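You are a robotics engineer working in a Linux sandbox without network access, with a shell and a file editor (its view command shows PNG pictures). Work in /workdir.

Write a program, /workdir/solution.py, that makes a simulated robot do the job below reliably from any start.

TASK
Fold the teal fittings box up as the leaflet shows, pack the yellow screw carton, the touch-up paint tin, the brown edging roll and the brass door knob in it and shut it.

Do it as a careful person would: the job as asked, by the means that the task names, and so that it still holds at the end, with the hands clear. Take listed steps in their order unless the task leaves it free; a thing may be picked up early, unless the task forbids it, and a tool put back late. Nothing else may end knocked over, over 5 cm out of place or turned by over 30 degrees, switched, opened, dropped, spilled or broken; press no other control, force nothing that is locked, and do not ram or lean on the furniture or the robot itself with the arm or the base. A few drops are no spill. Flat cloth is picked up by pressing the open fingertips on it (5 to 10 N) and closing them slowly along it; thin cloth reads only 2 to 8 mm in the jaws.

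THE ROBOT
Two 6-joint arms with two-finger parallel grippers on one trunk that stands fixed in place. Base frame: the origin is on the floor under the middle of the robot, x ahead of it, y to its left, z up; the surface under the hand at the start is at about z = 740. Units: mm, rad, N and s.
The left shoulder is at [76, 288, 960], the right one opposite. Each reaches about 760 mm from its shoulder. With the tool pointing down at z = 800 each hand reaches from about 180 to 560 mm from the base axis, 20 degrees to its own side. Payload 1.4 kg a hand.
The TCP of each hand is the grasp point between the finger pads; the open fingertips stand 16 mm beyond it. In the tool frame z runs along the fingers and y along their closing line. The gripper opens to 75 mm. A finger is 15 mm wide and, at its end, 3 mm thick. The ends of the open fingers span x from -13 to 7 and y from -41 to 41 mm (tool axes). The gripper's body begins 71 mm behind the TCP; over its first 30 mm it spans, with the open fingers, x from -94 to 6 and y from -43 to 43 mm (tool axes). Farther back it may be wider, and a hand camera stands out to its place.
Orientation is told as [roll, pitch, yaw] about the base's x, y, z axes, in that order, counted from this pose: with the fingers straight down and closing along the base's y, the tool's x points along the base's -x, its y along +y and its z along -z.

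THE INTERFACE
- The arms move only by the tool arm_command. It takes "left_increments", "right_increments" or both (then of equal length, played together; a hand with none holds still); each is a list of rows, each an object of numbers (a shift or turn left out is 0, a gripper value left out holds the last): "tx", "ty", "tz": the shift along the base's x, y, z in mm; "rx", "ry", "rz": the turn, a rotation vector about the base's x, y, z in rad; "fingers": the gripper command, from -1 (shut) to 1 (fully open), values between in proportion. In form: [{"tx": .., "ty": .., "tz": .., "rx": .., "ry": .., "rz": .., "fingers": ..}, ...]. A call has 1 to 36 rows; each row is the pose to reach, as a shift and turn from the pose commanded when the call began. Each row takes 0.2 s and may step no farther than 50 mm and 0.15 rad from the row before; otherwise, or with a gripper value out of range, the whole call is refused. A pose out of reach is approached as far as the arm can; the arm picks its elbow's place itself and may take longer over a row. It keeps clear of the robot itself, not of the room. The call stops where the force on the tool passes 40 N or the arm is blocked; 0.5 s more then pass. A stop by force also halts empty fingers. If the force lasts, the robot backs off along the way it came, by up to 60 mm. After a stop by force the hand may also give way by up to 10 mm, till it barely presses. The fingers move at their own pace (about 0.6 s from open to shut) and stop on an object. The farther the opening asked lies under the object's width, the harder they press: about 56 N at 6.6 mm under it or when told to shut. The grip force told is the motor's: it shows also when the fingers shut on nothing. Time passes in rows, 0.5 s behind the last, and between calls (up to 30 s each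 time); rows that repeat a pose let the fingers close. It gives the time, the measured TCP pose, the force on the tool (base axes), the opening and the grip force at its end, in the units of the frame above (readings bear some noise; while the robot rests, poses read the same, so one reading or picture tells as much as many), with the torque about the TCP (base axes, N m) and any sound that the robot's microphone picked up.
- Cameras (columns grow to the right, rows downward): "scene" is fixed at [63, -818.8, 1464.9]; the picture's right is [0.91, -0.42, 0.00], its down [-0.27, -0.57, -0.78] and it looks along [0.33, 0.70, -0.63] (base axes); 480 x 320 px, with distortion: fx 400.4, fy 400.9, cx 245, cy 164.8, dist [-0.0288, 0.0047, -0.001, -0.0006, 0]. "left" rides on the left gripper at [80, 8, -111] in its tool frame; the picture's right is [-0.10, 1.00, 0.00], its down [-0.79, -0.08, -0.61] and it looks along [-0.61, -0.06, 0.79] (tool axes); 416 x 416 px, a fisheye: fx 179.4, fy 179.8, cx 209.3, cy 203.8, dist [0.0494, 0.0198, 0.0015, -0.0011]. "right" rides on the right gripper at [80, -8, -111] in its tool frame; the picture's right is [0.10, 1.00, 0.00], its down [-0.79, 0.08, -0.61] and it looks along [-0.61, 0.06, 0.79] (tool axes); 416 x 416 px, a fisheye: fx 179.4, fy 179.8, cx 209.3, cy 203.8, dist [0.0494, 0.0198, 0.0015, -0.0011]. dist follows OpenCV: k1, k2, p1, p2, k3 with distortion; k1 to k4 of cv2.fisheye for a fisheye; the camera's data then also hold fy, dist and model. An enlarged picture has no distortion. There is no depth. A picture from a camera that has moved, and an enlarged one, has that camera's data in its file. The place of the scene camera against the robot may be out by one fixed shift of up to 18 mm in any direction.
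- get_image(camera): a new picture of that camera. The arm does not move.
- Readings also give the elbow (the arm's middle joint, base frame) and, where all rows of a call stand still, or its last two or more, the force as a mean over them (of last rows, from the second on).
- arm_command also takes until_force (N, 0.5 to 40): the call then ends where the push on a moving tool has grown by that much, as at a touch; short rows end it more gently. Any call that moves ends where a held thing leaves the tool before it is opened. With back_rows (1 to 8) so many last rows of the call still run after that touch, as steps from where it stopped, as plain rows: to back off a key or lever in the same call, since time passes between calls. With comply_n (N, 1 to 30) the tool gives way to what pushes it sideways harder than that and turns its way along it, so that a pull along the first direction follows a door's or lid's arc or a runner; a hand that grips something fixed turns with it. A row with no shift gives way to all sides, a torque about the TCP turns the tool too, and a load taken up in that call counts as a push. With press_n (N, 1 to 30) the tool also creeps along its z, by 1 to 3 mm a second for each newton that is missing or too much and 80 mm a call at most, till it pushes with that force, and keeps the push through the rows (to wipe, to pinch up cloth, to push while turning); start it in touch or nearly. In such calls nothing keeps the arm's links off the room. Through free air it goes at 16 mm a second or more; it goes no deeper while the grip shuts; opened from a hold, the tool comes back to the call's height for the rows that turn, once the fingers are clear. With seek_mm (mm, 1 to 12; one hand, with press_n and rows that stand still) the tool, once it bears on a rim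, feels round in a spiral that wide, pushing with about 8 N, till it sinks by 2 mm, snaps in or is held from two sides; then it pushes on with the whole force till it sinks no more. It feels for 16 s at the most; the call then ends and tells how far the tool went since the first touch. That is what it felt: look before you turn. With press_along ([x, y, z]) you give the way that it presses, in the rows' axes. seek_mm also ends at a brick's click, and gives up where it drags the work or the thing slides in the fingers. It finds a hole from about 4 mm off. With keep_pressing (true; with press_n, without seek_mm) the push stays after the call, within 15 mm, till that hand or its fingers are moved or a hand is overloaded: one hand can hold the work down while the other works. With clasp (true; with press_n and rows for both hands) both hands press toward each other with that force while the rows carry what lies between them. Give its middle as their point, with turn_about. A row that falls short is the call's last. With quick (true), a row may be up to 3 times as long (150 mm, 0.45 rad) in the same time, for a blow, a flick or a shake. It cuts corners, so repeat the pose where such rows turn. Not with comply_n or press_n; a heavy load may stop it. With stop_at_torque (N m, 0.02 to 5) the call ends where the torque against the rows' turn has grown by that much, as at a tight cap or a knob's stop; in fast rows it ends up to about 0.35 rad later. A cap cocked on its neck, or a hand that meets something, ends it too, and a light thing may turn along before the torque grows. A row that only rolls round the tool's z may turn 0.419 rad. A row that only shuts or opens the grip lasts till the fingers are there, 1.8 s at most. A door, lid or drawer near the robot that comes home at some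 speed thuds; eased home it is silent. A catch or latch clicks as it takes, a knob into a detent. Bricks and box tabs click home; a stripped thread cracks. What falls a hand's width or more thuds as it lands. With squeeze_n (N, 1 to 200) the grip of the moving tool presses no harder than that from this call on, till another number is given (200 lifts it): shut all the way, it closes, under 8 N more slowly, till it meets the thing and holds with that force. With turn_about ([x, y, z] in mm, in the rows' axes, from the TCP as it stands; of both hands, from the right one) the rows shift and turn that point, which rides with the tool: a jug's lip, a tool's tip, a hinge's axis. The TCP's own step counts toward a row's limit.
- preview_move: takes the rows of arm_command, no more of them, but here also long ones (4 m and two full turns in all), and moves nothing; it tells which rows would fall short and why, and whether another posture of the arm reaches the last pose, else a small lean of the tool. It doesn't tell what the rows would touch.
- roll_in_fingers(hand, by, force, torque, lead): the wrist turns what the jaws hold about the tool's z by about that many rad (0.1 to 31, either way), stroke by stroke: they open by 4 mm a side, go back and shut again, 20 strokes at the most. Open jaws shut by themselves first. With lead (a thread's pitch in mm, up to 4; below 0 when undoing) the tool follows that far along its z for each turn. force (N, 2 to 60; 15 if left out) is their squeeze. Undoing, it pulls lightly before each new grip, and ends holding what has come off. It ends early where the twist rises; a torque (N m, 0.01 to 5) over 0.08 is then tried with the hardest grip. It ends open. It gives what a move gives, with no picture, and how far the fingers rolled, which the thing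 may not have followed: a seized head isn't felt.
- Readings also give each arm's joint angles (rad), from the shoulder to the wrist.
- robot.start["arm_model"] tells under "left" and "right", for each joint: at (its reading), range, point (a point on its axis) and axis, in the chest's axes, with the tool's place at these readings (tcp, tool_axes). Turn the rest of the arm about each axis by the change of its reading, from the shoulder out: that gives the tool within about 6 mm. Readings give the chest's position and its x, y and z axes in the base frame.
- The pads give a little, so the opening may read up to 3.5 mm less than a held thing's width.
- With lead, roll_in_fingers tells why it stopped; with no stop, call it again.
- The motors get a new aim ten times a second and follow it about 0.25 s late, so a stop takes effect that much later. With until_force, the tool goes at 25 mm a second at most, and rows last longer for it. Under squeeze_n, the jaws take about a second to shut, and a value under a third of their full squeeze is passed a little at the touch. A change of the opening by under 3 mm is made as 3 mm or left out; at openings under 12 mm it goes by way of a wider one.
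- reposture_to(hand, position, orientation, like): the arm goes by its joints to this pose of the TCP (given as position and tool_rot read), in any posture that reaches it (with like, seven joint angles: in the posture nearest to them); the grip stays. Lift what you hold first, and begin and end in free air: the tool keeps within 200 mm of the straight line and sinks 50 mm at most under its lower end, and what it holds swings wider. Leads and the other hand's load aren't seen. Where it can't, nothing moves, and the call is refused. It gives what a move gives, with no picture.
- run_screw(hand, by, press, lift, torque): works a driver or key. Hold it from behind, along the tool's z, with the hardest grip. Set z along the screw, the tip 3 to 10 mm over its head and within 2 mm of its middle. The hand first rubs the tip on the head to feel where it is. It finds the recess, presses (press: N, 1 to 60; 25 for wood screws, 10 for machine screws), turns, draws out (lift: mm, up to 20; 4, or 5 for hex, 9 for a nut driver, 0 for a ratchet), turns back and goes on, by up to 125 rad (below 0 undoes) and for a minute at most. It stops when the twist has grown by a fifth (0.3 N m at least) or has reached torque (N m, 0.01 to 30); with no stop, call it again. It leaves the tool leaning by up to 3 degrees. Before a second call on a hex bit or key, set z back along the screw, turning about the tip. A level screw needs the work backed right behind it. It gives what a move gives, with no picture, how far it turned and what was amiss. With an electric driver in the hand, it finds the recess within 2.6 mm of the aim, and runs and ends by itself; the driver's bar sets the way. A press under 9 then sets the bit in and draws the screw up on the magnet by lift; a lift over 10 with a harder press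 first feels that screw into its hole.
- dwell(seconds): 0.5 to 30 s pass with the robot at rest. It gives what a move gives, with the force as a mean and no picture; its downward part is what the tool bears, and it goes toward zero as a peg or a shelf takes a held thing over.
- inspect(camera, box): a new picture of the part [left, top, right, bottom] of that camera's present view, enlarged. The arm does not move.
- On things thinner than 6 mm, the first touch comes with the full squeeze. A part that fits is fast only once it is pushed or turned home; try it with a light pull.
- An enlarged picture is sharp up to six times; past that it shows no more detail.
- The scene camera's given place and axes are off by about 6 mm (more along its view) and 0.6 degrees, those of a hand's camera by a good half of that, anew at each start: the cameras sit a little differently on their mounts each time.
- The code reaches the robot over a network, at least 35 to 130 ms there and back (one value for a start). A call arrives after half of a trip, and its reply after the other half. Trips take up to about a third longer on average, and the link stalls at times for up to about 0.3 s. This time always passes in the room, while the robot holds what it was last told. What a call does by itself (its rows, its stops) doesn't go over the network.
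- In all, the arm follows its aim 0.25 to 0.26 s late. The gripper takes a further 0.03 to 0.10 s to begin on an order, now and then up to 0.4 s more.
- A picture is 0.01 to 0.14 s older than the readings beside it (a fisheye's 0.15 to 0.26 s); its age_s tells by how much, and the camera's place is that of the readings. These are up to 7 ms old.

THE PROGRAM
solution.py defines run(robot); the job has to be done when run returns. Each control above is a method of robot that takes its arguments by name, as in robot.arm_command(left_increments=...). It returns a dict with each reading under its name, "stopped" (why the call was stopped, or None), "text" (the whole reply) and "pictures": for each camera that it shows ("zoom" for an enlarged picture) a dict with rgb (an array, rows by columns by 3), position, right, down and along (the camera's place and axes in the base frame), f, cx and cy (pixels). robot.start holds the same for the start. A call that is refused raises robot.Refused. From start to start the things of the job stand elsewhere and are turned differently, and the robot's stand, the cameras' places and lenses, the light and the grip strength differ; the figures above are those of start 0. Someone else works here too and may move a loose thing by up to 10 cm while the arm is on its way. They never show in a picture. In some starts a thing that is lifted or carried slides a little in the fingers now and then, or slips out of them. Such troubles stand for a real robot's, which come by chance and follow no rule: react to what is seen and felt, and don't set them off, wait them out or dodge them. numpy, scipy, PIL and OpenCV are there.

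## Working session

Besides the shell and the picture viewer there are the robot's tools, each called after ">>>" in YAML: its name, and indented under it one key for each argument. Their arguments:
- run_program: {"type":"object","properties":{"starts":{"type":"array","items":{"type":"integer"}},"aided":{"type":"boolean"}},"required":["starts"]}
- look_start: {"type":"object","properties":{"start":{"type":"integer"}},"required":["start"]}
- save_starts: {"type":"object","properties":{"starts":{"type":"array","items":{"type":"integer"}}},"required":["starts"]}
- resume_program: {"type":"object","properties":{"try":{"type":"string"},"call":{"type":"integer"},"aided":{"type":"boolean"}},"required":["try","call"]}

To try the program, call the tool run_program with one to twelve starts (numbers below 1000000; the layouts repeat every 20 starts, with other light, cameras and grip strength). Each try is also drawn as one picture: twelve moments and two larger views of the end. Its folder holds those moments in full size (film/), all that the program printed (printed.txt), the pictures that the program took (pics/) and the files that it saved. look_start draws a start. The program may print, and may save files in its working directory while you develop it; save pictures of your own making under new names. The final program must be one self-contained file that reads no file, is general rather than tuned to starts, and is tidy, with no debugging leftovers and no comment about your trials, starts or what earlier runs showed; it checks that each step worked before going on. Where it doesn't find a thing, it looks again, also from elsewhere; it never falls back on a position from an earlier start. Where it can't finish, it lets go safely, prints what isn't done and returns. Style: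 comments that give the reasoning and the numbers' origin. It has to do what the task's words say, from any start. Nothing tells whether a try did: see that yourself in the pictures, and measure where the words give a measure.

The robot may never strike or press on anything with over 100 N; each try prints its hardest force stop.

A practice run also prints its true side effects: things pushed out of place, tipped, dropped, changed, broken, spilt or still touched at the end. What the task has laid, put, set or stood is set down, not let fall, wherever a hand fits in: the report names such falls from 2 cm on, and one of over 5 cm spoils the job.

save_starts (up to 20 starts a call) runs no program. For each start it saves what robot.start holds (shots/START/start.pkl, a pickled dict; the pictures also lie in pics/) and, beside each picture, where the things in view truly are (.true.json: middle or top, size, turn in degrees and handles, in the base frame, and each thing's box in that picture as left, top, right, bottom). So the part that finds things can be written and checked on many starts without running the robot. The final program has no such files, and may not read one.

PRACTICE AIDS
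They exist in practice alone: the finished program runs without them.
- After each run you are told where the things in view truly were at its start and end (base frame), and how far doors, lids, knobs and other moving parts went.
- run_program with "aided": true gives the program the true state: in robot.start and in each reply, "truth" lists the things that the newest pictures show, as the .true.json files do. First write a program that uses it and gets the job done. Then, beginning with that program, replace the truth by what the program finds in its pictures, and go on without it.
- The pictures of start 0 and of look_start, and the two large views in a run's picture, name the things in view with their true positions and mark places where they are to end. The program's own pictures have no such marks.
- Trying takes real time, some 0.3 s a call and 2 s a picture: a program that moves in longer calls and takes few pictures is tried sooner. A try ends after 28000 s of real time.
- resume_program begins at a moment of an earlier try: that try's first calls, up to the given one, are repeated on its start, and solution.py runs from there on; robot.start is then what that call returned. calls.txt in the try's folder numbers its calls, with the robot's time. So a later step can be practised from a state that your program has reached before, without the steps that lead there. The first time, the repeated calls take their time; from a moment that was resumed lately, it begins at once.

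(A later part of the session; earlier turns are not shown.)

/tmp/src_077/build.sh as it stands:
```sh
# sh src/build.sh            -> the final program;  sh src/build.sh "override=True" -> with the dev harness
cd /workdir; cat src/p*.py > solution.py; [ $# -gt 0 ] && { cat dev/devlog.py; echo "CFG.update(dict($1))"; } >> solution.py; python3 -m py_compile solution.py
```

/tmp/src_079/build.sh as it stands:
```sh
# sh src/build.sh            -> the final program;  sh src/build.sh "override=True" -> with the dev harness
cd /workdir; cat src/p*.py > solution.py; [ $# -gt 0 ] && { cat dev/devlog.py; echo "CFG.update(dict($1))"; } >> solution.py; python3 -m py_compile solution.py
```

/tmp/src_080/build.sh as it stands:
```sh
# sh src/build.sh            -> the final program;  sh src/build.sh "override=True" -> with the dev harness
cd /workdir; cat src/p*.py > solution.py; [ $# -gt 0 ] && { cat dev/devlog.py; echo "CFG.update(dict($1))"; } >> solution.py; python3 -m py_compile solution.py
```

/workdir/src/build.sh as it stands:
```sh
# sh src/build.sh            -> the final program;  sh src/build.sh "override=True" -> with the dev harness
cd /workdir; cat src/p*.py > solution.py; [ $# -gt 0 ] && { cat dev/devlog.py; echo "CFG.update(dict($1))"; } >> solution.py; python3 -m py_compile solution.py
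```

View /workdir/pics/sheet.png

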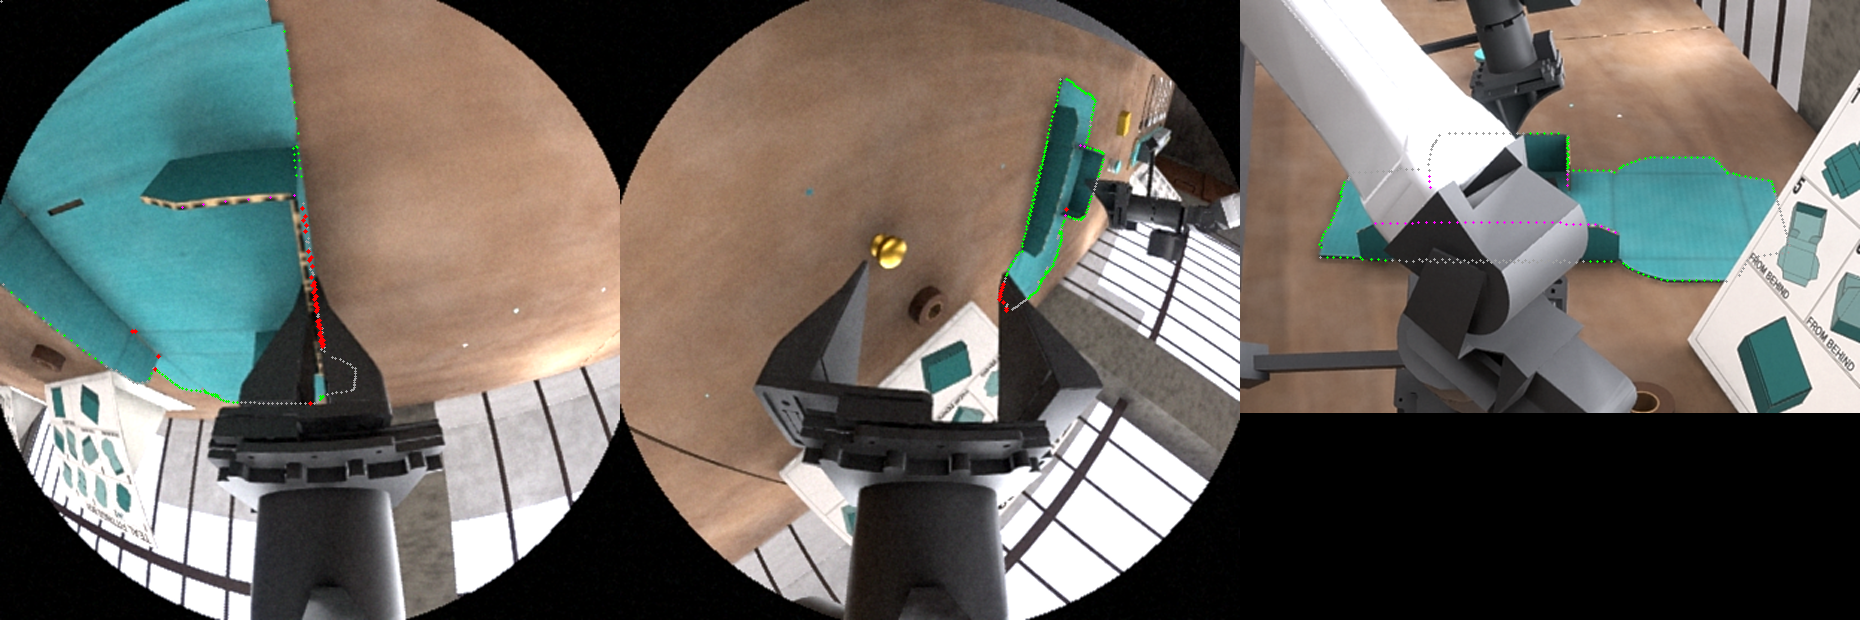

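```bash
cd /workdir; (python3 dev/tv.py 072_start124 558 563 565 586; python3 dev/tv.py 077_start153 405 407 678; python3 dev/tv.py 079_start171 541 927 929;  python3 dev/tv.py 079_start175 837 839) 2>&1 | cut -c1-170 & (sh src/build.sh; timeout 200 python3 dev/dry2.py 12 2>&1 | tail -5 | cut -c1-200); wait; awk 'length>120' solution.py | wc -l; python3 -m pyflakes solution.py 2>&1 | head; diff solution.py /tmp/solution_080.py
```

```text
558 False [89 22] [ 5. 20.  8.] {'wall top': (85, 89.7), 'inner wall': (94, 89.5), 'back wall': (24, 29.5), 'flap': (81, 87.3)}
563 False [ 51 110] [ 1. 16.  4.] {'wall top': (85, 89.7), 'inner wall': (94, 89.5), 'back wall': (91, 23.0), 'lid': (58, -1.7)}
565 False [242  94] [ 2. 11.  2.] {'wall top': (85, 89.7), 'inner wall': (94, 89.5), 'back wall': (101, 23.0), 'lid': (77, -1.7)}
586 False [236  33] [1. 9. 2.] {'wall top': (85, 89.6), 'inner wall': (94, 89.5), 'lid': (3, -0.5), 'flap': (84, 87.3)}
405 False [120  61] [  3. -10.   0.] {'front wall': (89, 52.4), 'wall top': (49, 54.9), 'inner wall': (73, 59.9), 'lid': (-4, -0.1), 'right front ea': (83, 86.4)}
407 False [338  48] [  2. -10.  -0.] {'front wall': (86, 52.4), 'wall top': (46, 54.9), 'inner wall': (76, 59.9), 'back wall': (4, 0.1), 'lid': (-4, -0.1), 'right front e
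678 False [239  78] [ 8. -3. -2.] {'wall top': (85, 89.9), 'inner wall': (94, 89.2), 'back wall': (9, 0.2), 'lid': (38, 24.1), 'left back ear': (79, 82.7), 'left wing': (
541 False [204  60] [-9.  7.  1.] {'wall top': (85, 89.1), 'inner wall': (94, 90.0), 'back wall': (16, 7.3), 'lid': (15, 23.0), 'left wing': (91, 86.7)}
927 False [62 15] [-1. 19.  1.] {'wall top': (84, 87.7), 'back wall': (24, 4.2), 'lid': (31, 49.1)}
929 False [248  45] [-10.   7.   0.] {'wall top': (84, 87.7), 'back wall': (20, 4.2), 'lid': (32, 49.1)}
837 False [60 13] [13. 10. -1.] {'back wall': (24, 1.5), 'lid': (30, 50.9), 'right back ear': (84, 86.9)}
839 False [218  56] [ 2. -4. -1.] {'back wall': (24, 1.5), 'lid': (28, 50.9), 'right back ear': (84, 86.9), 'right wing': (89, 85.9)}
     ('ding the flap in', 1, 'room', -45, 'table', (np.int64(5), np.int64(1)), 6, 'prise')
     ('ding the flap in', 1, 'room', -49, 'table', (np.int64(0), np.int64(1)), 15, 'prise')
     ('ding the flap in', 1, 'room', -49, 'table', (np.int64(6), np.int64(1)), 7, 'prise')
     ('ding the flap in', 1, 'room', -60, 'table', (np.int64(0), np.int64(1)), 16, 'prise')
     ('ding the flap in', 1, 'room', -60, 'table', (np.int64(4), np.int64(1)), 5, 'prise')
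0
python3.13: No module named pyflakes
244d243
<         self.at_rest = True
262d260
<             self.at_rest = False
265,273d262
<     def come_to_rest(self):
<         """A far-reaching arm still swings when its call ends; at rest no joint turns 0.005 rad in half a second."""
<         for _ in range(4):
<             if self.at_rest:
<                 return
<             before = [arm.joints for arm in self.arms.values()]
<             self.call('dwell', seconds=0.5)
<             self.at_rest = np.allclose([arm.joints for arm in self.arms.values()], before, rtol=0, atol=0.005)
< 
503d491
< FINGER_RED = 50                             # the black fingers, warm in the table's glow, show less red; wood more
644,645c632
<         behind_finger = self.sample(self.rgb[..., 0], (points - margin)[~line]) < FINGER_RED
<         return np.array([(inside - outside == 2).sum(), ((inside < 0) & ~behind_finger | (outside > 0)).sum()])
---
>         return np.array([(inside - outside == 2).sum(), ((inside < 0) | (outside > 0)).sum()])
1171,1172d1157
<         """A picture is up to 0.26 s older than the readings that place it, so the arm has to be still."""
<         self.motion.come_to_rest()
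```

>>> run_program:
  starts: [212,213,214,215,216,217,218,219,221,224,226,227]
  aided: false

```text
start 212: the program ran to its end; ended at 1321 s after 757 calls; force stops 0; side effects: none; picture: runs/083_start212/film.png
truly, at the start (base frame, mm): teal fittings box middle [472.0, 92.0, 741.0], turned -58.0 degrees; yellow screw carton middle [470.0, 358.0, 752.0], turned -50.0 degrees; teal fittings box inside top [473.0, 92.0, 743.0], turned -58.0 degrees; touch-up paint tin middle [558.0, 372.0, 755.0], turned 23.0 degrees; brown edging roll middle [492.0, -179.0, 751.0], turned -29.0 degrees; brass door knob middle [575.0, -146.0, 753.0], turned -1.0 degrees; teal fittings box inner wall middle [341.0, 9.0, 741.0], turned to 0.0 degrees (shut 90.0, open 0.0); teal fittings box left front ear middle [321.0, 139.0, 741.0], turned to -0.0 degrees (shut 90.0, open 0.0); teal fittings box wall top middle [364.0, 23.0, 741.0], turned to -0.0 degrees (shut 90.0, open 0.0); teal fittings box left side middle [407.0, 193.0, 741.0], turned to 0.0 degrees (shut 90.0, open 0.0); teal fittings box front wall middle [387.0, 38.0, 741.0], turned to -0.0 degrees (shut 90.0, open 0.0); teal fittings box right front ear middle [450.0, -65.0, 741.0], turned to -0.0 degrees (shut 90.0, open 0.0); teal fittings box left back ear middle [492.0, 247.0, 741.0], turned to 0.0 degrees (shut 90.0, open 0.0); teal fittings box back wall middle [557.0, 145.0, 741.0], turned to -0.0 degrees (shut 90.0, open 0.0); teal fittings box right side middle [536.0, -10.0, 741.0], turned to 0.0 degrees (shut 90.0, open 0.0); teal fittings box left lid wing middle [581.0, 291.0, 741.0], turned to 0.0 degrees (shut 90.0, open 0.0)
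truly, at the end (base frame, mm): teal fittings box middle [383.0, -5.0, 741.0], turned -44.0 degrees; teal fittings box wall top middle [332.0, -59.0, 790.0], turned to 90.0 degrees (shut 90.0, open 0.0); teal fittings box front wall middle [330.0, -61.0, 766.0], turned to 89.4 degrees (shut 90.0, open 0.0); teal fittings box inner wall middle [335.0, -56.0, 766.0], turned to 89.2 degrees (shut 90.0, open 0.0); teal fittings box left side middle [313.0, 61.0, 766.0], turned to 89.5 degrees (shut 90.0, open 0.0); teal fittings box right side middle [453.0, -72.0, 766.0], turned to 89.5 degrees (shut 90.0, open 0.0); teal fittings box right lid wing middle [452.0, -67.0, 769.0], turned to 87.8 degrees (shut 90.0, open 0.0); teal fittings box back wall middle [436.0, 50.0, 766.0], turned to 89.7 degrees (shut 90.0, open 0.0); pin-on hinge middle [529.0, -805.0, 759.0], turned -90.0 degrees
truly, parts that move: teal fittings box inner wall turns from 90 (shut) to 0 (open) degrees: 0 at the start, 0 to 109.4 on the way, 89.2 at the end; teal fittings box left front ear turns from 90 (shut) to 0 (open) degrees: -0 at the start, -14.1 to 144 on the way, 89.6 at the end; teal fittings box wall top turns from 90 (shut) to 0 (open) degrees: -0 at the start, -0 to 96.9 on the way, 90 at the end; teal fittings box left side turns from 90 (shut) to 0 (open) degrees: 0 at the start, 0 to 142.8 on the way, 89.5 at the end; teal fittings box front wall turns from 90 (shut) to 0 (open) degrees: -0 at the start, -0 to 91 on the way, 89.4 at the end; teal fittings box right front ear turns from 90 (shut) to 0 (open) degrees: -0 at the start, -16.8 to 144.3 on the way, 89.6 at the end; teal fittings box left back ear turns from 90 (shut) to 0 (open) degrees: 0 at the start, -14.3 to 145.7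 on the way, 89.6 at the end; teal fittings box back wall turns from 90 (shut) to 0 (open) degrees: -0 at the start, -0.9 to 90.5 on the way, 89.7 at the end
packing the screw carton: the box has moved
The box is folded, packed and shut.

start 213: the program ran to its end; ended at 1272 s after 743 calls; force stops 0; side effects: none; picture: runs/083_start213/film.png
truly, at the start (base frame, mm): teal fittings box middle [414.0, -73.0, 741.0], turned -65.0 degrees; yellow screw carton middle [353.0, 244.0, 752.0], turned -155.0 degrees; teal fittings box inside top [416.0, -73.0, 743.0], turned -65.0 degrees; touch-up paint tin middle [451.0, 187.0, 755.0], turned -15.0 degrees; brown edging roll middle [510.0, -389.0, 751.0], turned 10.0 degrees; brass door knob middle [347.0, -271.0, 753.0], turned 161.0 degrees; teal fittings box inner wall middle [273.0, -138.0, 741.0], turned to -0.0 degrees (shut 90.0, open 0.0); teal fittings box wall top middle [298.0, -127.0, 741.0], turned to -0.0 degrees (shut 90.0, open 0.0); teal fittings box left front ear middle [271.0, -7.0, 741.0], turned to -0.0 degrees (shut 90.0, open 0.0); teal fittings box front wall middle [323.0, -115.0, 741.0], turned to -0.0 degrees (shut 90.0, open 0.0); teal fittings box left side middle [364.0, 36.0, 741.0], turned to 0.0 degrees (shut 90.0, open 0.0); teal fittings box right front ear middle [372.0, -226.0, 741.0], turned to -0.0 degrees (shut 90.0, open 0.0); teal fittings box right side middle [465.0, -183.0, 741.0], turned to 0.0 degrees (shut 90.0, open 0.0); teal fittings box left back ear middle [455.0, 78.0, 741.0], turned to 0.0 degrees (shut 90.0, open 0.0); teal fittings box back wall middle [506.0, -31.0, 741.0], turned to -0.0 degrees (shut 90.0, open 0.0); teal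 fittings box right back ear middle [556.0, -141.0, 741.0], turned to 0.0 degrees (shut 90.0, open 0.0)
truly, at the end (base frame, mm): teal fittings box middle [381.0, 5.0, 741.0], turned -43.0 degrees; teal fittings box left side middle [310.0, 70.0, 766.0], turned to 90.1 degrees (shut 90.0, open 0.0); teal fittings box wall top middle [332.0, -49.0, 790.0], turned to 89.3 degrees (shut 90.0, open 0.0); teal fittings box front wall middle [329.0, -52.0, 766.0], turned to 89.4 degrees (shut 90.0, open 0.0); fittings box leaflet middle [710.0, -425.0, 873.0], turned -84.0 degrees; teal fittings box inner wall middle [334.0, -46.0, 766.0], turned to 89.9 degrees (shut 90.0, open 0.0); teal fittings box right side middle [453.0, -60.0, 766.0], turned to 89.5 degrees (shut 90.0, open 0.0); teal fittings box right lid wing middle [452.0, -56.0, 770.0], turned to 87.7 degrees (shut 90.0, open 0.0); teal fittings box back wall middle [433.0, 62.0, 766.0], turned to 89.0 degrees (shut 90.0, open 0.0)
truly, parts that move: teal fittings box inner wall turns from 90 (shut) to 0 (open) degrees: -0 at the start, -0 to 111 on the way, 89.9 at the end; teal fittings box wall top turns from 90 (shut) to 0 (open) degrees: -0 at the start, -0 to 90.6 on the way, 89.3 at the end; teal fittings box left front ear turns from 90 (shut) to 0 (open) degrees: -0 at the start, -13.4 to 144.8 on the way, 89.6 at the end; teal fittings box front wall turns from 90 (shut) to 0 (open) degrees: -0 at the start, -0 to 91.3 on the way, 89.4 at the end; teal fittings box left side turns from 90 (shut) to 0 (open) degrees: 0 at the start, 0 to 142.5 on the way, 90.1 at the end; teal fittings box right front ear turns from 90 (shut) to 0 (open) degrees: -0 at the start, -14.2 to 145.2 on the way,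 89.6 at the end; teal fittings box right side turns from 90 (shut) to 0 (open) degrees: 0 at the start, 0 to 142.9 on the way, 89.5 at the end; teal fittings box left back ear turns from 90 (shut) to 0 (open) degrees: 0 at the start, -13.7 to 145 on the way, 89.5 at the end
moving the door knob aside: it is not where it should be
The box is folded, packed and shut.

start 214: the program ran to its end; ended at 1236 s after 718 calls; force stops 0; side effects: none; picture: runs/083_start214/film.png
truly, at the start (base frame, mm): teal fittings box middle [475.0, 60.0, 741.0], turned -53.0 degrees; yellow screw carton middle [522.0, 370.0, 752.0], turned -32.0 degrees; teal fittings box inside top [477.0, 61.0, 743.0], turned -53.0 degrees; touch-up paint tin middle [366.0, 263.0, 755.0], turned 94.0 degrees; brown edging roll middle [605.0, -235.0, 751.0], turned -82.0 degrees; brass door knob middle [568.0, -104.0, 753.0], turned -26.0 degrees; teal fittings box left side middle [403.0, 157.0, 741.0], turned to 0.0 degrees (shut 90.0, open 0.0); teal fittings box left front ear middle [321.0, 95.0, 741.0], turned to -0.0 degrees (shut 90.0, open 0.0); teal fittings box left back ear middle [484.0, 217.0, 741.0], turned to 0.0 degrees (shut 90.0, open 0.0); teal fittings box front wall middle [395.0, 0.0, 741.0], turned to -0.0 degrees (shut 90.0, open 0.0); teal fittings box wall top middle [373.0, -17.0, 741.0], turned to -0.0 degrees (shut 90.0, open 0.0); teal fittings box left lid wing middle [569.0, 268.0, 741.0], turned to 0.0 degrees (shut 90.0, open 0.0); teal fittings box back wall middle [556.0, 120.0, 741.0], turned to -0.0 degrees (shut 90.0, open 0.0); teal fittings box inner wall middle [351.0, -33.0, 741.0], turned to 0.0 degrees (shut 90.0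, open 0.0); pin-on hinge middle [529.0, -755.0, 759.0], turned -90.0 degrees; teal fittings box lid middle [633.0, 177.0, 741.0], turned to 0.0 degrees (shut 90.0, open 0.0)
truly, at the end (base frame, mm): teal fittings box middle [395.0, 7.0, 741.0], turned -43.0 degrees; teal fittings box left lid wing middle [330.0, 72.0, 771.0], turned to 87.8 degrees (shut 90.0, open 0.0); teal fittings box left side middle [324.0, 72.0, 766.0], turned to 89.7 degrees (shut 90.0, open 0.0); pin-on hinge middle [529.0, -755.0, 759.0], turned -90.0 degrees; teal fittings box wall top middle [345.0, -48.0, 790.0], turned to 89.0 degrees (shut 90.0, open 0.0); teal fittings box front wall middle [343.0, -50.0, 766.0], turned to 89.4 degrees (shut 90.0, open 0.0); teal fittings box inner wall middle [348.0, -45.0, 766.0], turned to 90.2 degrees (shut 90.0, open 0.0); teal fittings box lid flap middle [351.0, -42.0, 769.0], turned to 86.7 degrees (shut 90.0, open 0.0); teal fittings box right side middle [466.0, -59.0, 766.0], turned to 89.7 degrees (shut 90.0, open 0.0); teal fittings box back wall middle [448.0, 64.0, 766.0], turned to 87.4 degrees (shut 90.0, open 0.0); teal fittings box right lid wing middle [466.0, -53.0, 771.0], turned to 87.8 degrees (shut 90.0, open 0.0); teal fittings box lid middle [400.0, 12.0, 789.0], turned to 92.9 degrees (shut 90.0, open 0.0)
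truly, parts that move: teal fittings box left side turns from 90 (shut) to 0 (open) degrees: 0 at the start, 0 to 141 on the way, 89.7 at the end; teal fittings box left front ear turns from 90 (shut) to 0 (open) degrees: -0 at the start, -10.3 to 144.3 on the way, 89.6 at the end; teal fittings box left back ear turns from 90 (shut) to 0 (open) degrees: 0 at the start, -10.5 to 145.9 on the way, 89.4 at the end; teal fittings box front wall turns from 90 (shut) to 0 (open) degrees: -0 at the start, -0 to 91.6 on the way, 89.4 at the end; teal fittings box wall top turns from 90 (shut) to 0 (open) degrees: -0 at the start, -0 to 94.4 on the way, 89 at the end; teal fittings box left lid wing turns from 90 (shut) to 0 (open) degrees: 0 at the start, 0 to 145.2 on the way, 87.8 at the end; teal fittings box back wall turns from 90 (shut) to 0 (open) degrees: -0 at the start, -1.1 to 90.5 on the way, 87.4 at the end; teal fittings box inner wall turns from 90 (shut) to 0 (open) degrees: 0 at the start, 0 to 109.3 on the way, 90.2 at the end
The box is folded, packed and shut.

start 215: the program ran to its end; ended at 1245 s after 708 calls; force stops 0; side effects: none; picture: runs/083_start215/film.png
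truly, at the start (base frame, mm): teal fittings box middle [353.0, -181.0, 741.0], turned -45.0 degrees; yellow screw carton middle [349.0, 58.0, 752.0], turned 30.0 degrees; teal fittings box inside top [354.0, -180.0, 743.0], turned -45.0 degrees; touch-up paint tin middle [649.0, 149.0, 755.0], turned 90.0 degrees; brown edging roll middle [287.0, -444.0, 751.0], turned 70.0 degrees; brass door knob middle [476.0, -452.0, 753.0], turned -157.0 degrees; teal fittings box right front ear middle [366.0, -339.0, 741.0], turned to -0.0 degrees (shut 90.0, open 0.0); teal fittings box left side middle [268.0, -95.0, 741.0], turned to 0.0 degrees (shut 90.0, open 0.0); teal fittings box left back ear middle [339.0, -25.0, 741.0], turned to 0.0 degrees (shut 90.0, open 0.0); teal fittings box front wall middle [282.0, -252.0, 741.0], turned to -0.0 degrees (shut 90.0, open 0.0); teal fittings box wall top middle [262.0, -271.0, 741.0], turned to -0.0 degrees (shut 90.0, open 0.0); teal fittings box inner wall middle [243.0, -290.0, 741.0], turned to 0.0 degrees (shut 90.0, open 0.0); teal fittings box right side middle [438.0, -266.0, 741.0], turned to 0.0 degrees (shut 90.0, open 0.0); teal fittings box left front ear middle [195.0, -168.0, 741.0], turned to -0.0 degrees (shut 90.0, open 0.0); teal fittings box left lid wing middle [416.0, 38.0, 741.0], turned to 0.0 degrees (shut 90.0, open 0.0); teal fittings box back wall middle [424.0, -110.0, 741.0], turned to -0.0 degrees (shut 90.0, open 0.0)
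truly, at the end (base frame, mm): fittings box leaflet middle [696.0, -482.0, 873.0], turned -89.0 degrees; teal fittings box left side middle [314.0, 67.0, 766.0], turned to 89.5 degrees (shut 90.0, open 0.0); teal fittings box wall top middle [336.0, -52.0, 790.0], turned to 89.3 degrees (shut 90.0, open 0.0); teal fittings box front wall middle [333.0, -55.0, 766.0], turned to 89.4 degrees (shut 90.0, open 0.0); teal fittings box inner wall middle [338.0, -49.0, 766.0], turned to 89.8 degrees (shut 90.0, open 0.0); teal fittings box right side middle [457.0, -64.0, 766.0], turned to 89.5 degrees (shut 90.0, open 0.0); teal fittings box back wall middle [438.0, 58.0, 766.0], turned to 89.0 degrees (shut 90.0, open 0.0)
truly, parts that move: teal fittings box right front ear turns from 90 (shut) to 0 (open) degrees: -0 at the start, -14.8 to 144.5 on the way, 89.6 at the end; teal fittings box left side turns from 90 (shut) to 0 (open) degrees: 0 at the start, 0 to 142.6 on the way, 89.5 at the end; teal fittings box left back ear turns from 90 (shut) to 0 (open) degrees: 0 at the start, -13.9 to 145.5 on the way, 89.5 at the end; teal fittings box front wall turns from 90 (shut) to 0 (open) degrees: -0 at the start, -0 to 91.1 on the way, 89.4 at the end; teal fittings box wall top turns from 90 (shut) to 0 (open) degrees: -0 at the start, -0 to 97.2 on the way, 89.3 at the end; teal fittings box inner wall turns from 90 (shut) to 0 (open) degrees: 0 at the start, 0 to 110.2 on the way, 89.8 at the end; teal fittings box right side turns from 90 (shut) to 0 (open) degrees: 0 at the start, 0 to 143.2 on the way, 89.5 at the end; teal fittings box left front ear turns from 90 (shut) to 0 (open) degrees: -0 at the start, -13.7 to 144.8 on the way, 89.6 at the end
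The box is folded, packed and shut.

start 216: the program ran to its end; ended at 1247 s after 736 calls; force stops 0; side effects: none; picture: runs/083_start216/film.png
truly, at the start (base frame, mm): teal fittings box middle [442.0, 107.0, 741.0], turned -79.0 degrees; yellow screw carton middle [437.0, 311.0, 752.0], turned 33.0 degrees; teal fittings box inside top [443.0, 108.0, 743.0], turned -79.0 degrees; touch-up paint tin middle [347.0, 461.0, 755.0], turned 75.0 degrees; brown edging roll middle [370.0, -259.0, 751.0], turned 89.0 degrees; brass door knob middle [504.0, -150.0, 753.0], turned -70.0 degrees; teal fittings box right front ear middle [363.0, -30.0, 741.0], turned to -0.0 degrees (shut 90.0, open 0.0); teal fittings box inner wall middle [289.0, 79.0, 741.0], turned to 0.0 degrees (shut 90.0, open 0.0); teal fittings box wall top middle [316.0, 84.0, 741.0], turned to -0.0 degrees (shut 90.0, open 0.0); teal fittings box front wall middle [343.0, 89.0, 741.0], turned to -0.0 degrees (shut 90.0, open 0.0); teal fittings box right side middle [464.0, -11.0, 741.0], turned to 0.0 degrees (shut 90.0, open 0.0); teal fittings box left front ear middle [319.0, 207.0, 741.0], turned to -0.0 degrees (shut 90.0, open 0.0); teal fittings box right back ear middle [562.0, 8.0, 741.0], turned to 0.0 degrees (shut 90.0, open 0.0); teal fittings box left side middle [419.0, 226.0, 741.0], turned to 0.0 degrees (shut 90.0, open 0.0); teal fittings box back wall middle [541.0, 126.0, 741.0], turned to -0.0 degrees (shut 90.0, open 0.0); teal fittings box left back ear middle [518.0, 244.0, 741.0], turned to 0.0 degrees (shut 90.0, open 0.0)
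truly, at the end (base frame, mm): pin-on hinge middle [428.0, -755.0, 759.0], turned -90.0 degrees; teal fittings box left side middle [305.0, 68.0, 766.0], turned to 90.0 degrees (shut 90.0, open 0.0); teal fittings box wall top middle [324.0, -52.0, 790.0], turned to 88.9 degrees (shut 90.0, open 0.0); teal fittings box front wall middle [322.0, -54.0, 766.0], turned to 89.4 degrees (shut 90.0, open 0.0); teal fittings box inner wall middle [327.0, -49.0, 766.0], turned to 90.2 degrees (shut 90.0, open 0.0); teal fittings box back wall middle [428.0, 57.0, 766.0], turned to 89.0 degrees (shut 90.0, open 0.0); teal fittings box right side middle [445.0, -66.0, 766.0], turned to 89.5 degrees (shut 90.0, open 0.0); teal fittings box lid middle [379.0, 6.0, 788.0], turned to 91.8 degrees (shut 90.0, open 0.0)
truly, parts that move: teal fittings box right front ear turns from 90 (shut) to 0 (open) degrees: -0 at the start, -13.8 to 144.5 on the way, 89.6 at the end; teal fittings box inner wall turns from 90 (shut) to 0 (open) degrees: 0 at the start, 0 to 109 on the way, 90.2 at the end; teal fittings box wall top turns from 90 (shut) to 0 (open) degrees: -0 at the start, -0.1 to 97.6 on the way, 88.9 at the end; teal fittings box front wall turns from 90 (shut) to 0 (open) degrees: -0 at the start, -1.6 to 91.1 on the way, 89.4 at the end; teal fittings box right side turns from 90 (shut) to 0 (open) degrees: 0 at the start, 0 to 142.7 on the way, 89.5 at the end; teal fittings box left front ear turns from 90 (shut) to 0 (open) degrees: -0 at the start, -15.7 to 144.9 on the way, 89.6 at the end; teal fittings box right back ear turns from 90 (shut) to 0 (open) degrees: 0 at the start, -14.1 to 145.2 on the way, 86.2 at the end; teal fittings box left side turns from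 90 (shut) to 0 (open) degrees: 0 at the start, 0 to 144.1 on the way, 90 at the end
The box is folded, packed and shut.

start 217: the program ran to its end; ended at 1286 s after 758 calls; force stops 0; side effects: none; picture: runs/083_start217/film.png
truly, at the start (base frame, mm): teal fittings box middle [308.0, -64.0, 741.0], turned -117.0 degrees; yellow screw carton middle [312.0, 137.0, 752.0], turned 87.0 degrees; teal fittings box inside top [309.0, -65.0, 743.0], turned -117.0 degrees; touch-up paint tin middle [448.0, 114.0, 755.0], turned 46.0 degrees; brown edging roll middle [482.0, -363.0, 751.0], turned 56.0 degrees; brass door knob middle [413.0, -302.0, 753.0], turned 177.0 degrees; teal fittings box left side middle [363.0, 43.0, 741.0], turned to 0.0 degrees (shut 90.0, open 0.0); teal fittings box left front ear middle [272.0, 90.0, 741.0], turned to -0.0 degrees (shut 90.0, open 0.0); teal fittings box left back ear middle [452.0, -3.0, 741.0], turned to 0.0 degrees (shut 90.0, open 0.0); teal fittings box front wall middle [218.0, -18.0, 741.0], turned to -0.0 degrees (shut 90.0, open 0.0); teal fittings box wall top middle [194.0, -5.0, 741.0], turned to -0.0 degrees (shut 90.0, open 0.0); teal fittings box inner wall middle [170.0, 7.0, 741.0], turned to -0.0 degrees (shut 90.0, open 0.0); teal fittings box right back ear middle [341.0, -217.0, 741.0], turned to 0.0 degrees (shut 90.0, open 0.0); teal fittings box back wall middle [397.0, -111.0, 741.0], turned to -0.0 degrees (shut 90.0, open 0.0); teal fittings box right side middle [252.0, -172.0, 741.0], turned to 0.0 degrees (shut 90.0, open 0.0); teal fittings box right lid wing middle [434.0, -254.0, 741.0], turned to 0.0 degrees (shut 90.0, open 0.0)
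truly, at the end (base frame, mm): teal fittings box middle [444.0, -68.0, 741.0], turned -45.0 degrees; yellow screw carton middle [430.0, -14.0, 755.0], turned 135.0 degrees; teal fittings box inside top [445.0, -67.0, 743.0], turned -45.0 degrees; touch-up paint tin middle [531.0, 330.0, 755.0], turned 61.0 degrees; brown edging roll middle [482.0, -363.0, 751.0], turned 56.0 degrees; brass door knob middle [362.0, -401.0, 753.0], turned 159.0 degrees; teal fittings box wall top middle [392.0, -120.0, 790.0], turned to 89.6 degrees (shut 90.0, open 0.0); teal fittings box front wall middle [389.0, -122.0, 766.0], turned to 89.4 degrees (shut 90.0, open 0.0); teal fittings box inner wall middle [394.0, -117.0, 766.0], turned to 89.6 degrees (shut 90.0, open 0.0); fittings box leaflet middle [671.0, -466.0, 873.0], turned -83.0 degrees; teal fittings box left lid wing middle [504.0, 124.0, 813.0], turned to 86.0 degrees (shut 90.0, open 0.0); teal fittings box right side middle [512.0, -136.0, 766.0], turned to 89.1 degrees (shut 90.0, open 0.0); teal fittings box left back ear middle [447.0, 34.0, 766.0], turned to 86.9 degrees (shut 90.0, open 0.0)
truly, parts that move: teal fittings box left side turns from 90 (shut) to 0 (open) degrees: 0 at the start, 0 to 142.5 on the way, 89.2 at the end; teal fittings box left front ear turns from 90 (shut) to 0 (open) degrees: -0 at the start, -13.4 to 143.4 on the way, 89.6 at the end; teal fittings box left back ear turns from 90 (shut) to 0 (open) degrees: 0 at the start, -13.7 to 146.1 on the way, 86.9 at the end; teal fittings box front wall turns from 90 (shut) to 0 (open) degrees: -0 at the start, -0.4 to 91.4 on the way, 89.4 at the end; teal fittings box wall top turns from 90 (shut) to 0 (open) degrees: -0 at the start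, -0 to 96.8 on the way, 89.6 at the end; teal fittings box inner wall turns from 90 (shut) to 0 (open) degrees: -0 at the start, -0 to 108.8 on the way, 89.6 at the end; teal fittings box right back ear turns from 90 (shut) to 0 (open) degrees: 0 at the start, -12.6 to 145.2 on the way, 86.4 at the end; teal fittings box back wall turns from 90 (shut) to 0 (open) degrees: -0 at the start, -0.8 to 28.3 on the way, 27.1 at the end
packing the paint tin: it is not where it should be
packing the paint tin: it is not where it should be
packing the paint tin: it is not where it should be
packing the paint tin: it is not where it should be
packing the paint tin: it is not where it should be
Not done: packing the paint tin, packing the edging roll, packing the door knob, shutting the lid

start 218: the program ran to its end; ended at 1275 s after 710 calls; force stops 0; side effects: none; picture: runs/083_start218/film.png
truly, at the start (base frame, mm): teal fittings box middle [342.0, -22.0, 741.0], turned -94.0 degrees; yellow screw carton middle [389.0, 284.0, 752.0], turned 166.0 degrees; teal fittings box inside top [344.0, -23.0, 743.0], turned -94.0 degrees; touch-up paint tin middle [557.0, 237.0, 755.0], turned 120.0 degrees; brown edging roll middle [333.0, -344.0, 751.0], turned -94.0 degrees; brass door knob middle [457.0, -216.0, 753.0], turned -121.0 degrees; teal fittings box right side middle [335.0, -143.0, 741.0], turned to 0.0 degrees (shut 90.0, open 0.0); teal fittings box right front ear middle [232.0, -136.0, 741.0], turned to -0.0 degrees (shut 90.0, open 0.0); teal fittings box left side middle [350.0, 98.0, 741.0], turned to 0.0 degrees (shut 90.0, open 0.0); teal fittings box left front ear middle [248.0, 104.0, 741.0], turned to -0.0 degrees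 (shut 90.0, open 0.0); teal fittings box right back ear middle [435.0, -149.0, 741.0], turned to 0.0 degrees (shut 90.0, open 0.0); teal fittings box front wall middle [242.0, -16.0, 741.0], turned to -0.0 degrees (shut 90.0, open 0.0); teal fittings box wall top middle [214.0, -14.0, 741.0], turned to -0.0 degrees (shut 90.0, open 0.0); teal fittings box back wall middle [443.0, -29.0, 741.0], turned to -0.0 degrees (shut 90.0, open 0.0); teal fittings box inner wall middle [188.0, -13.0, 741.0], turned to -0.0 degrees (shut 90.0, open 0.0); teal fittings box left back ear middle [450.0, 91.0, 741.0], turned to 0.0 degrees (shut 90.0, open 0.0)
truly, at the end (base frame, mm): teal fittings box wall top middle [347.0, -65.0, 790.0], turned to 89.5 degrees (shut 90.0, open 0.0); teal fittings box front wall middle [345.0, -68.0, 766.0], turned to 89.4 degrees (shut 90.0, open 0.0); fittings box leaflet middle [703.0, -358.0, 873.0], turned -84.0 degrees; teal fittings box inner wall middle [349.0, -62.0, 766.0], turned to 89.6 degrees (shut 90.0, open 0.0); teal fittings box left side middle [320.0, 53.0, 766.0], turned to 89.5 degrees (shut 90.0, open 0.0); teal fittings box right side middle [468.0, -71.0, 766.0], turned to 89.5 degrees (shut 90.0, open 0.0); teal fittings box right lid wing middle [467.0, -66.0, 769.0], turned to 87.8 degrees (shut 90.0, open 0.0); teal fittings box back wall middle [443.0, 50.0, 766.0], turned to 89.9 degrees (shut 90.0, open 0.0); pin-on hinge middle [428.0, -855.0, 759.0], turned -90.0 degrees; teal fittings box lid middle [397.0, -5.0, 787.0], turned to 92.1 degrees (shut 90.0, open 0.0)
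truly, parts that move: teal fittings box right side turns from 90 (shut) to 0 (open) degrees: 0 at the start, 0 to 143.8 on the way, 89.5 at the end; teal fittings box right front ear turns from 90 (shut) to 0 (open) degrees: -0 at the start, -17.2 to 143.9 on the way, 89.6 at the end; teal fittings box left side turns from 90 (shut) to 0 (open) degrees: 0 at the start, 0 to 143.4 on the way, 89.5 at the end; teal fittings box left front ear turns from 90 (shut) to 0 (open) degrees: -0 at the start, -15.7 to 143.6 on the way, 89.6 at the end; teal fittings box right back ear turns from 90 (shut) to 0 (open) degrees: 0 at the start, -17.5 to 145.3 on the way, 86.5 at the end; teal fittings box front wall turns from 90 (shut) to 0 (open) degrees: -0 at the start, -1.1 to 90.9 on the way, 89.4 at the end; teal fittings box wall top turns from 90 (shut) to 0 (open) degrees: -0 at the start, -0 to 97.1 on the way, 89.5 at the end; teal fittings box back wall turns from 90 (shut) to 0 (open) degrees: -0 at the start, -0.9 to 90.5 on the way, 89.9 at the end
The box is folded, packed and shut.

start 219: the program ran to its end; ended at 1391 s after 785 calls; force stops 1, the hardest at 40 N; side effects: none; picture: runs/083_start219/film.png
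truly, at the start (base frame, mm): teal fittings box middle [397.0, -45.0, 741.0], turned -51.0 degrees; yellow screw carton middle [415.0, 225.0, 752.0], turned 19.0 degrees; teal fittings box inside top [398.0, -44.0, 743.0], turned -51.0 degrees; touch-up paint tin middle [276.0, 239.0, 755.0], turned -43.0 degrees; brown edging roll middle [283.0, -301.0, 751.0], turned 170.0 degrees; brass door knob middle [456.0, -223.0, 753.0], turned -27.0 degrees; teal fittings box left side middle [320.0, 48.0, 741.0], turned to 0.0 degrees (shut 90.0, open 0.0); teal fittings box left back ear middle [398.0, 112.0, 741.0], turned to 0.0 degrees (shut 90.0, open 0.0); teal fittings box left front ear middle [241.0, -17.0, 741.0], turned to -0.0 degrees (shut 90.0, open 0.0); teal fittings box back wall middle [475.0, 19.0, 741.0], turned to -0.0 degrees (shut 90.0, open 0.0); teal fittings box inner wall middle [277.0, -143.0, 741.0], turned to 0.0 degrees (shut 90.0, open 0.0); teal fittings box wall top middle [298.0, -126.0, 741.0], turned to -0.0 degrees (shut 90.0, open 0.0); teal fittings box front wall middle [319.0, -109.0, 741.0], turned to -0.0 degrees (shut 90.0, open 0.0); teal fittings box left lid wing middle [481.0, 167.0, 741.0], turned to 0.0 degrees (shut 90.0, open 0.0); teal fittings box right front ear middle [394.0, -203.0, 741.0], turned to -0.0 degrees (shut 90.0, open 0.0); teal fittings box lid middle [549.0, 80.0, 741.0], turned to 0.0 degrees (shut 90.0, open 0.0)
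truly, at the end (base frame, mm): teal fittings box wall top middle [333.0, -46.0, 790.0], turned to 89.4 degrees (shut 90.0, open 0.0); teal fittings box left side middle [308.0, 73.0, 766.0], turned to 89.7 degrees (shut 90.0, open 0.0); teal fittings box front wall middle [331.0, -49.0, 766.0], turned to 89.4 degrees (shut 90.0, open 0.0); teal fittings box inner wall middle [335.0, -43.0, 766.0], turned to 89.8 degrees (shut 90.0, open 0.0); teal fittings box right side middle [454.0, -54.0, 766.0], turned to 89.8 degrees (shut 90.0, open 0.0); fittings box leaflet middle [739.0, -385.0, 873.0], turned -93.0 degrees; teal fittings box right lid wing middle [453.0, -50.0, 770.0], turned to 87.8 degrees (shut 90.0, open 0.0); teal fittings box back wall middle [432.0, 67.0, 766.0], turned to 89.3 degrees (shut 90.0, open 0.0); pin-on hinge middle [428.0, -855.0, 759.0], turned -90.0 degrees
truly, parts that move: teal fittings box left side turns from 90 (shut) to 0 (open) degrees: 0 at the start, 0 to 144 on the way, 89.7 at the end; teal fittings box left back ear turns from 90 (shut) to 0 (open) degrees: 0 at the start, -18 to 145.5 on the way, 89.5 at the end; teal fittings box left front ear turns from 90 (shut) to 0 (open) degrees: -0 at the start, -17.7 to 145.1 on the way, 89.6 at the end; teal fittings box back wall turns from 90 (shut) to 0 (open) degrees: -0 at the start, -0.7 to 90.5 on the way, 89.3 at the end; teal fittings box inner wall turns from 90 (shut) to 0 (open) degrees: 0 at the start, 0 to 109.7 on the way, 89.8 at the end; teal fittings box wall top turns from 90 (shut) to 0 (open) degrees: -0 at the start, -0 to 97.8 on the way, 89.4 at the end; teal fittings box front wall turns from 90 (shut) to 0 (open) degrees: -0 at the start, -0.4 to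 90.8 on the way, 89.4 at the end; teal fittings box left lid wing turns from 90 (shut) to 0 (open) degrees: 0 at the start, 0 to 145.5 on the way, 87.8 at the end
moving the door knob aside: it is not where it should be
folding the left wing in: stopped in row 3 (left hand): the force on the tool passed its limit at 40 N (the readings are from after the stop); the commanded pose is now the measured one
The box is folded, packed and shut.

start 221: the program ran to its end; ended at 1292 s after 747 calls; force stops 0; side effects: none; picture: runs/083_start221/film.png
truly, at the start (base frame, mm): teal fittings box middle [369.0, -77.0, 741.0], turned -79.0 degrees; yellow screw carton middle [437.0, 281.0, 752.0], turned -155.0 degrees; teal fittings box inside top [371.0, -77.0, 743.0], turned -79.0 degrees; touch-up paint tin middle [462.0, 153.0, 755.0], turned -7.0 degrees; brown edging roll middle [255.0, -393.0, 751.0], turned 119.0 degrees; brass door knob middle [392.0, -337.0, 753.0], turned 141.0 degrees; teal fittings box left side middle [347.0, 41.0, 741.0], turned to 0.0 degrees (shut 90.0, open 0.0); teal fittings box right front ear middle [291.0, -215.0, 741.0], turned to -0.0 degrees (shut 90.0, open 0.0); teal fittings box left front ear middle [247.0, 22.0, 741.0], turned to -0.0 degrees (shut 90.0, open 0.0); teal fittings box right side middle [392.0, -196.0, 741.0], turned to 0.0 degrees (shut 90.0, open 0.0); teal fittings box left back ear middle [446.0, 60.0, 741.0], turned to 0.0 degrees (shut 90.0, open 0.0); teal fittings box front wall middle [270.0, -96.0, 741.0], turned to -0.0 degrees (shut 90.0, open 0.0); teal fittings box wall top middle [243.0, -101.0, 741.0], turned to -0.0 degrees (shut 90.0, open 0.0); teal fittings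 box inner wall middle [217.0, -106.0, 741.0], turned to -0.0 degrees (shut 90.0, open 0.0); teal fittings box back wall middle [468.0, -59.0, 741.0], turned to -0.0 degrees (shut 90.0, open 0.0); teal fittings box right back ear middle [490.0, -177.0, 741.0], turned to 0.0 degrees (shut 90.0, open 0.0)
truly, at the end (base frame, mm): teal fittings box middle [382.0, 1.0, 741.0], turned -43.0 degrees; fittings box leaflet middle [636.0, -420.0, 873.0], turned -75.0 degrees; teal fittings box left side middle [312.0, 67.0, 766.0], turned to 89.5 degrees (shut 90.0, open 0.0); teal fittings box back wall middle [435.0, 57.0, 766.0], turned to 89.8 degrees (shut 90.0, open 0.0); teal fittings box wall top middle [332.0, -53.0, 790.0], turned to 88.8 degrees (shut 90.0, open 0.0); teal fittings box front wall middle [330.0, -55.0, 766.0], turned to 89.4 degrees (shut 90.0, open 0.0); teal fittings box inner wall middle [334.0, -50.0, 766.0], turned to 90.3 degrees (shut 90.0, open 0.0); teal fittings box lid middle [386.0, 4.0, 787.0], turned to 92.0 degrees (shut 90.0, open 0.0); teal fittings box right side middle [453.0, -66.0, 766.0], turned to 89.5 degrees (shut 90.0, open 0.0); teal fittings box right lid wing middle [452.0, -61.0, 769.0], turned to 87.8 degrees (shut 90.0, open 0.0)
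truly, parts that move: teal fittings box left side turns from 90 (shut) to 0 (open) degrees: 0 at the start, 0 to 144.2 on the way, 89.5 at the end; teal fittings box right front ear turns from 90 (shut) to 0 (open) degrees: -0 at the start, -13.1 to 145 on the way, 89.6 at the end; teal fittings box left front ear turns from 90 (shut) to 0 (open) degrees: -0 at the start, -18 to 144.2 on the way, 89.6 at the end; teal fittings box right side turns from 90 (shut) to 0 (open) degrees: 0 at the start, 0 to 142.4 on the way, 89.5 at the end; teal fittings box left back ear turns from 90 (shut) to 0 (open) degrees: 0 at the start, -18.3 to 145.7 on the way, 89.6 at the end; teal fittings box front wall turns from 90 (shut) to 0 (open) degrees: -0 at the start, -0 to 91.2 on the way, 89.4 at the end; teal fittings box wall top turns from 90 (shut) to 0 (open) degrees: -0 at the start, -0 to 97.1 on the way, 88.8 at the end; teal fittings box inner wall turns from 90 (shut) to 0 (open) degrees: -0 at the start, -0 to 109.5 on the way, 90.3 at the end
folding the left wing in: the left fingers read 0.0 mm, not a card
folding the right wing in: stopped in row 5 (left hand): the arm was blocked (hand on something outside); the commanded pose is now the measured one
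The box is folded, packed and shut.

start 224: the program ran to its end; ended at 1367 s after 782 calls; force stops 2, the hardest at 40 N; side effects: none; picture: runs/083_start224/film.png
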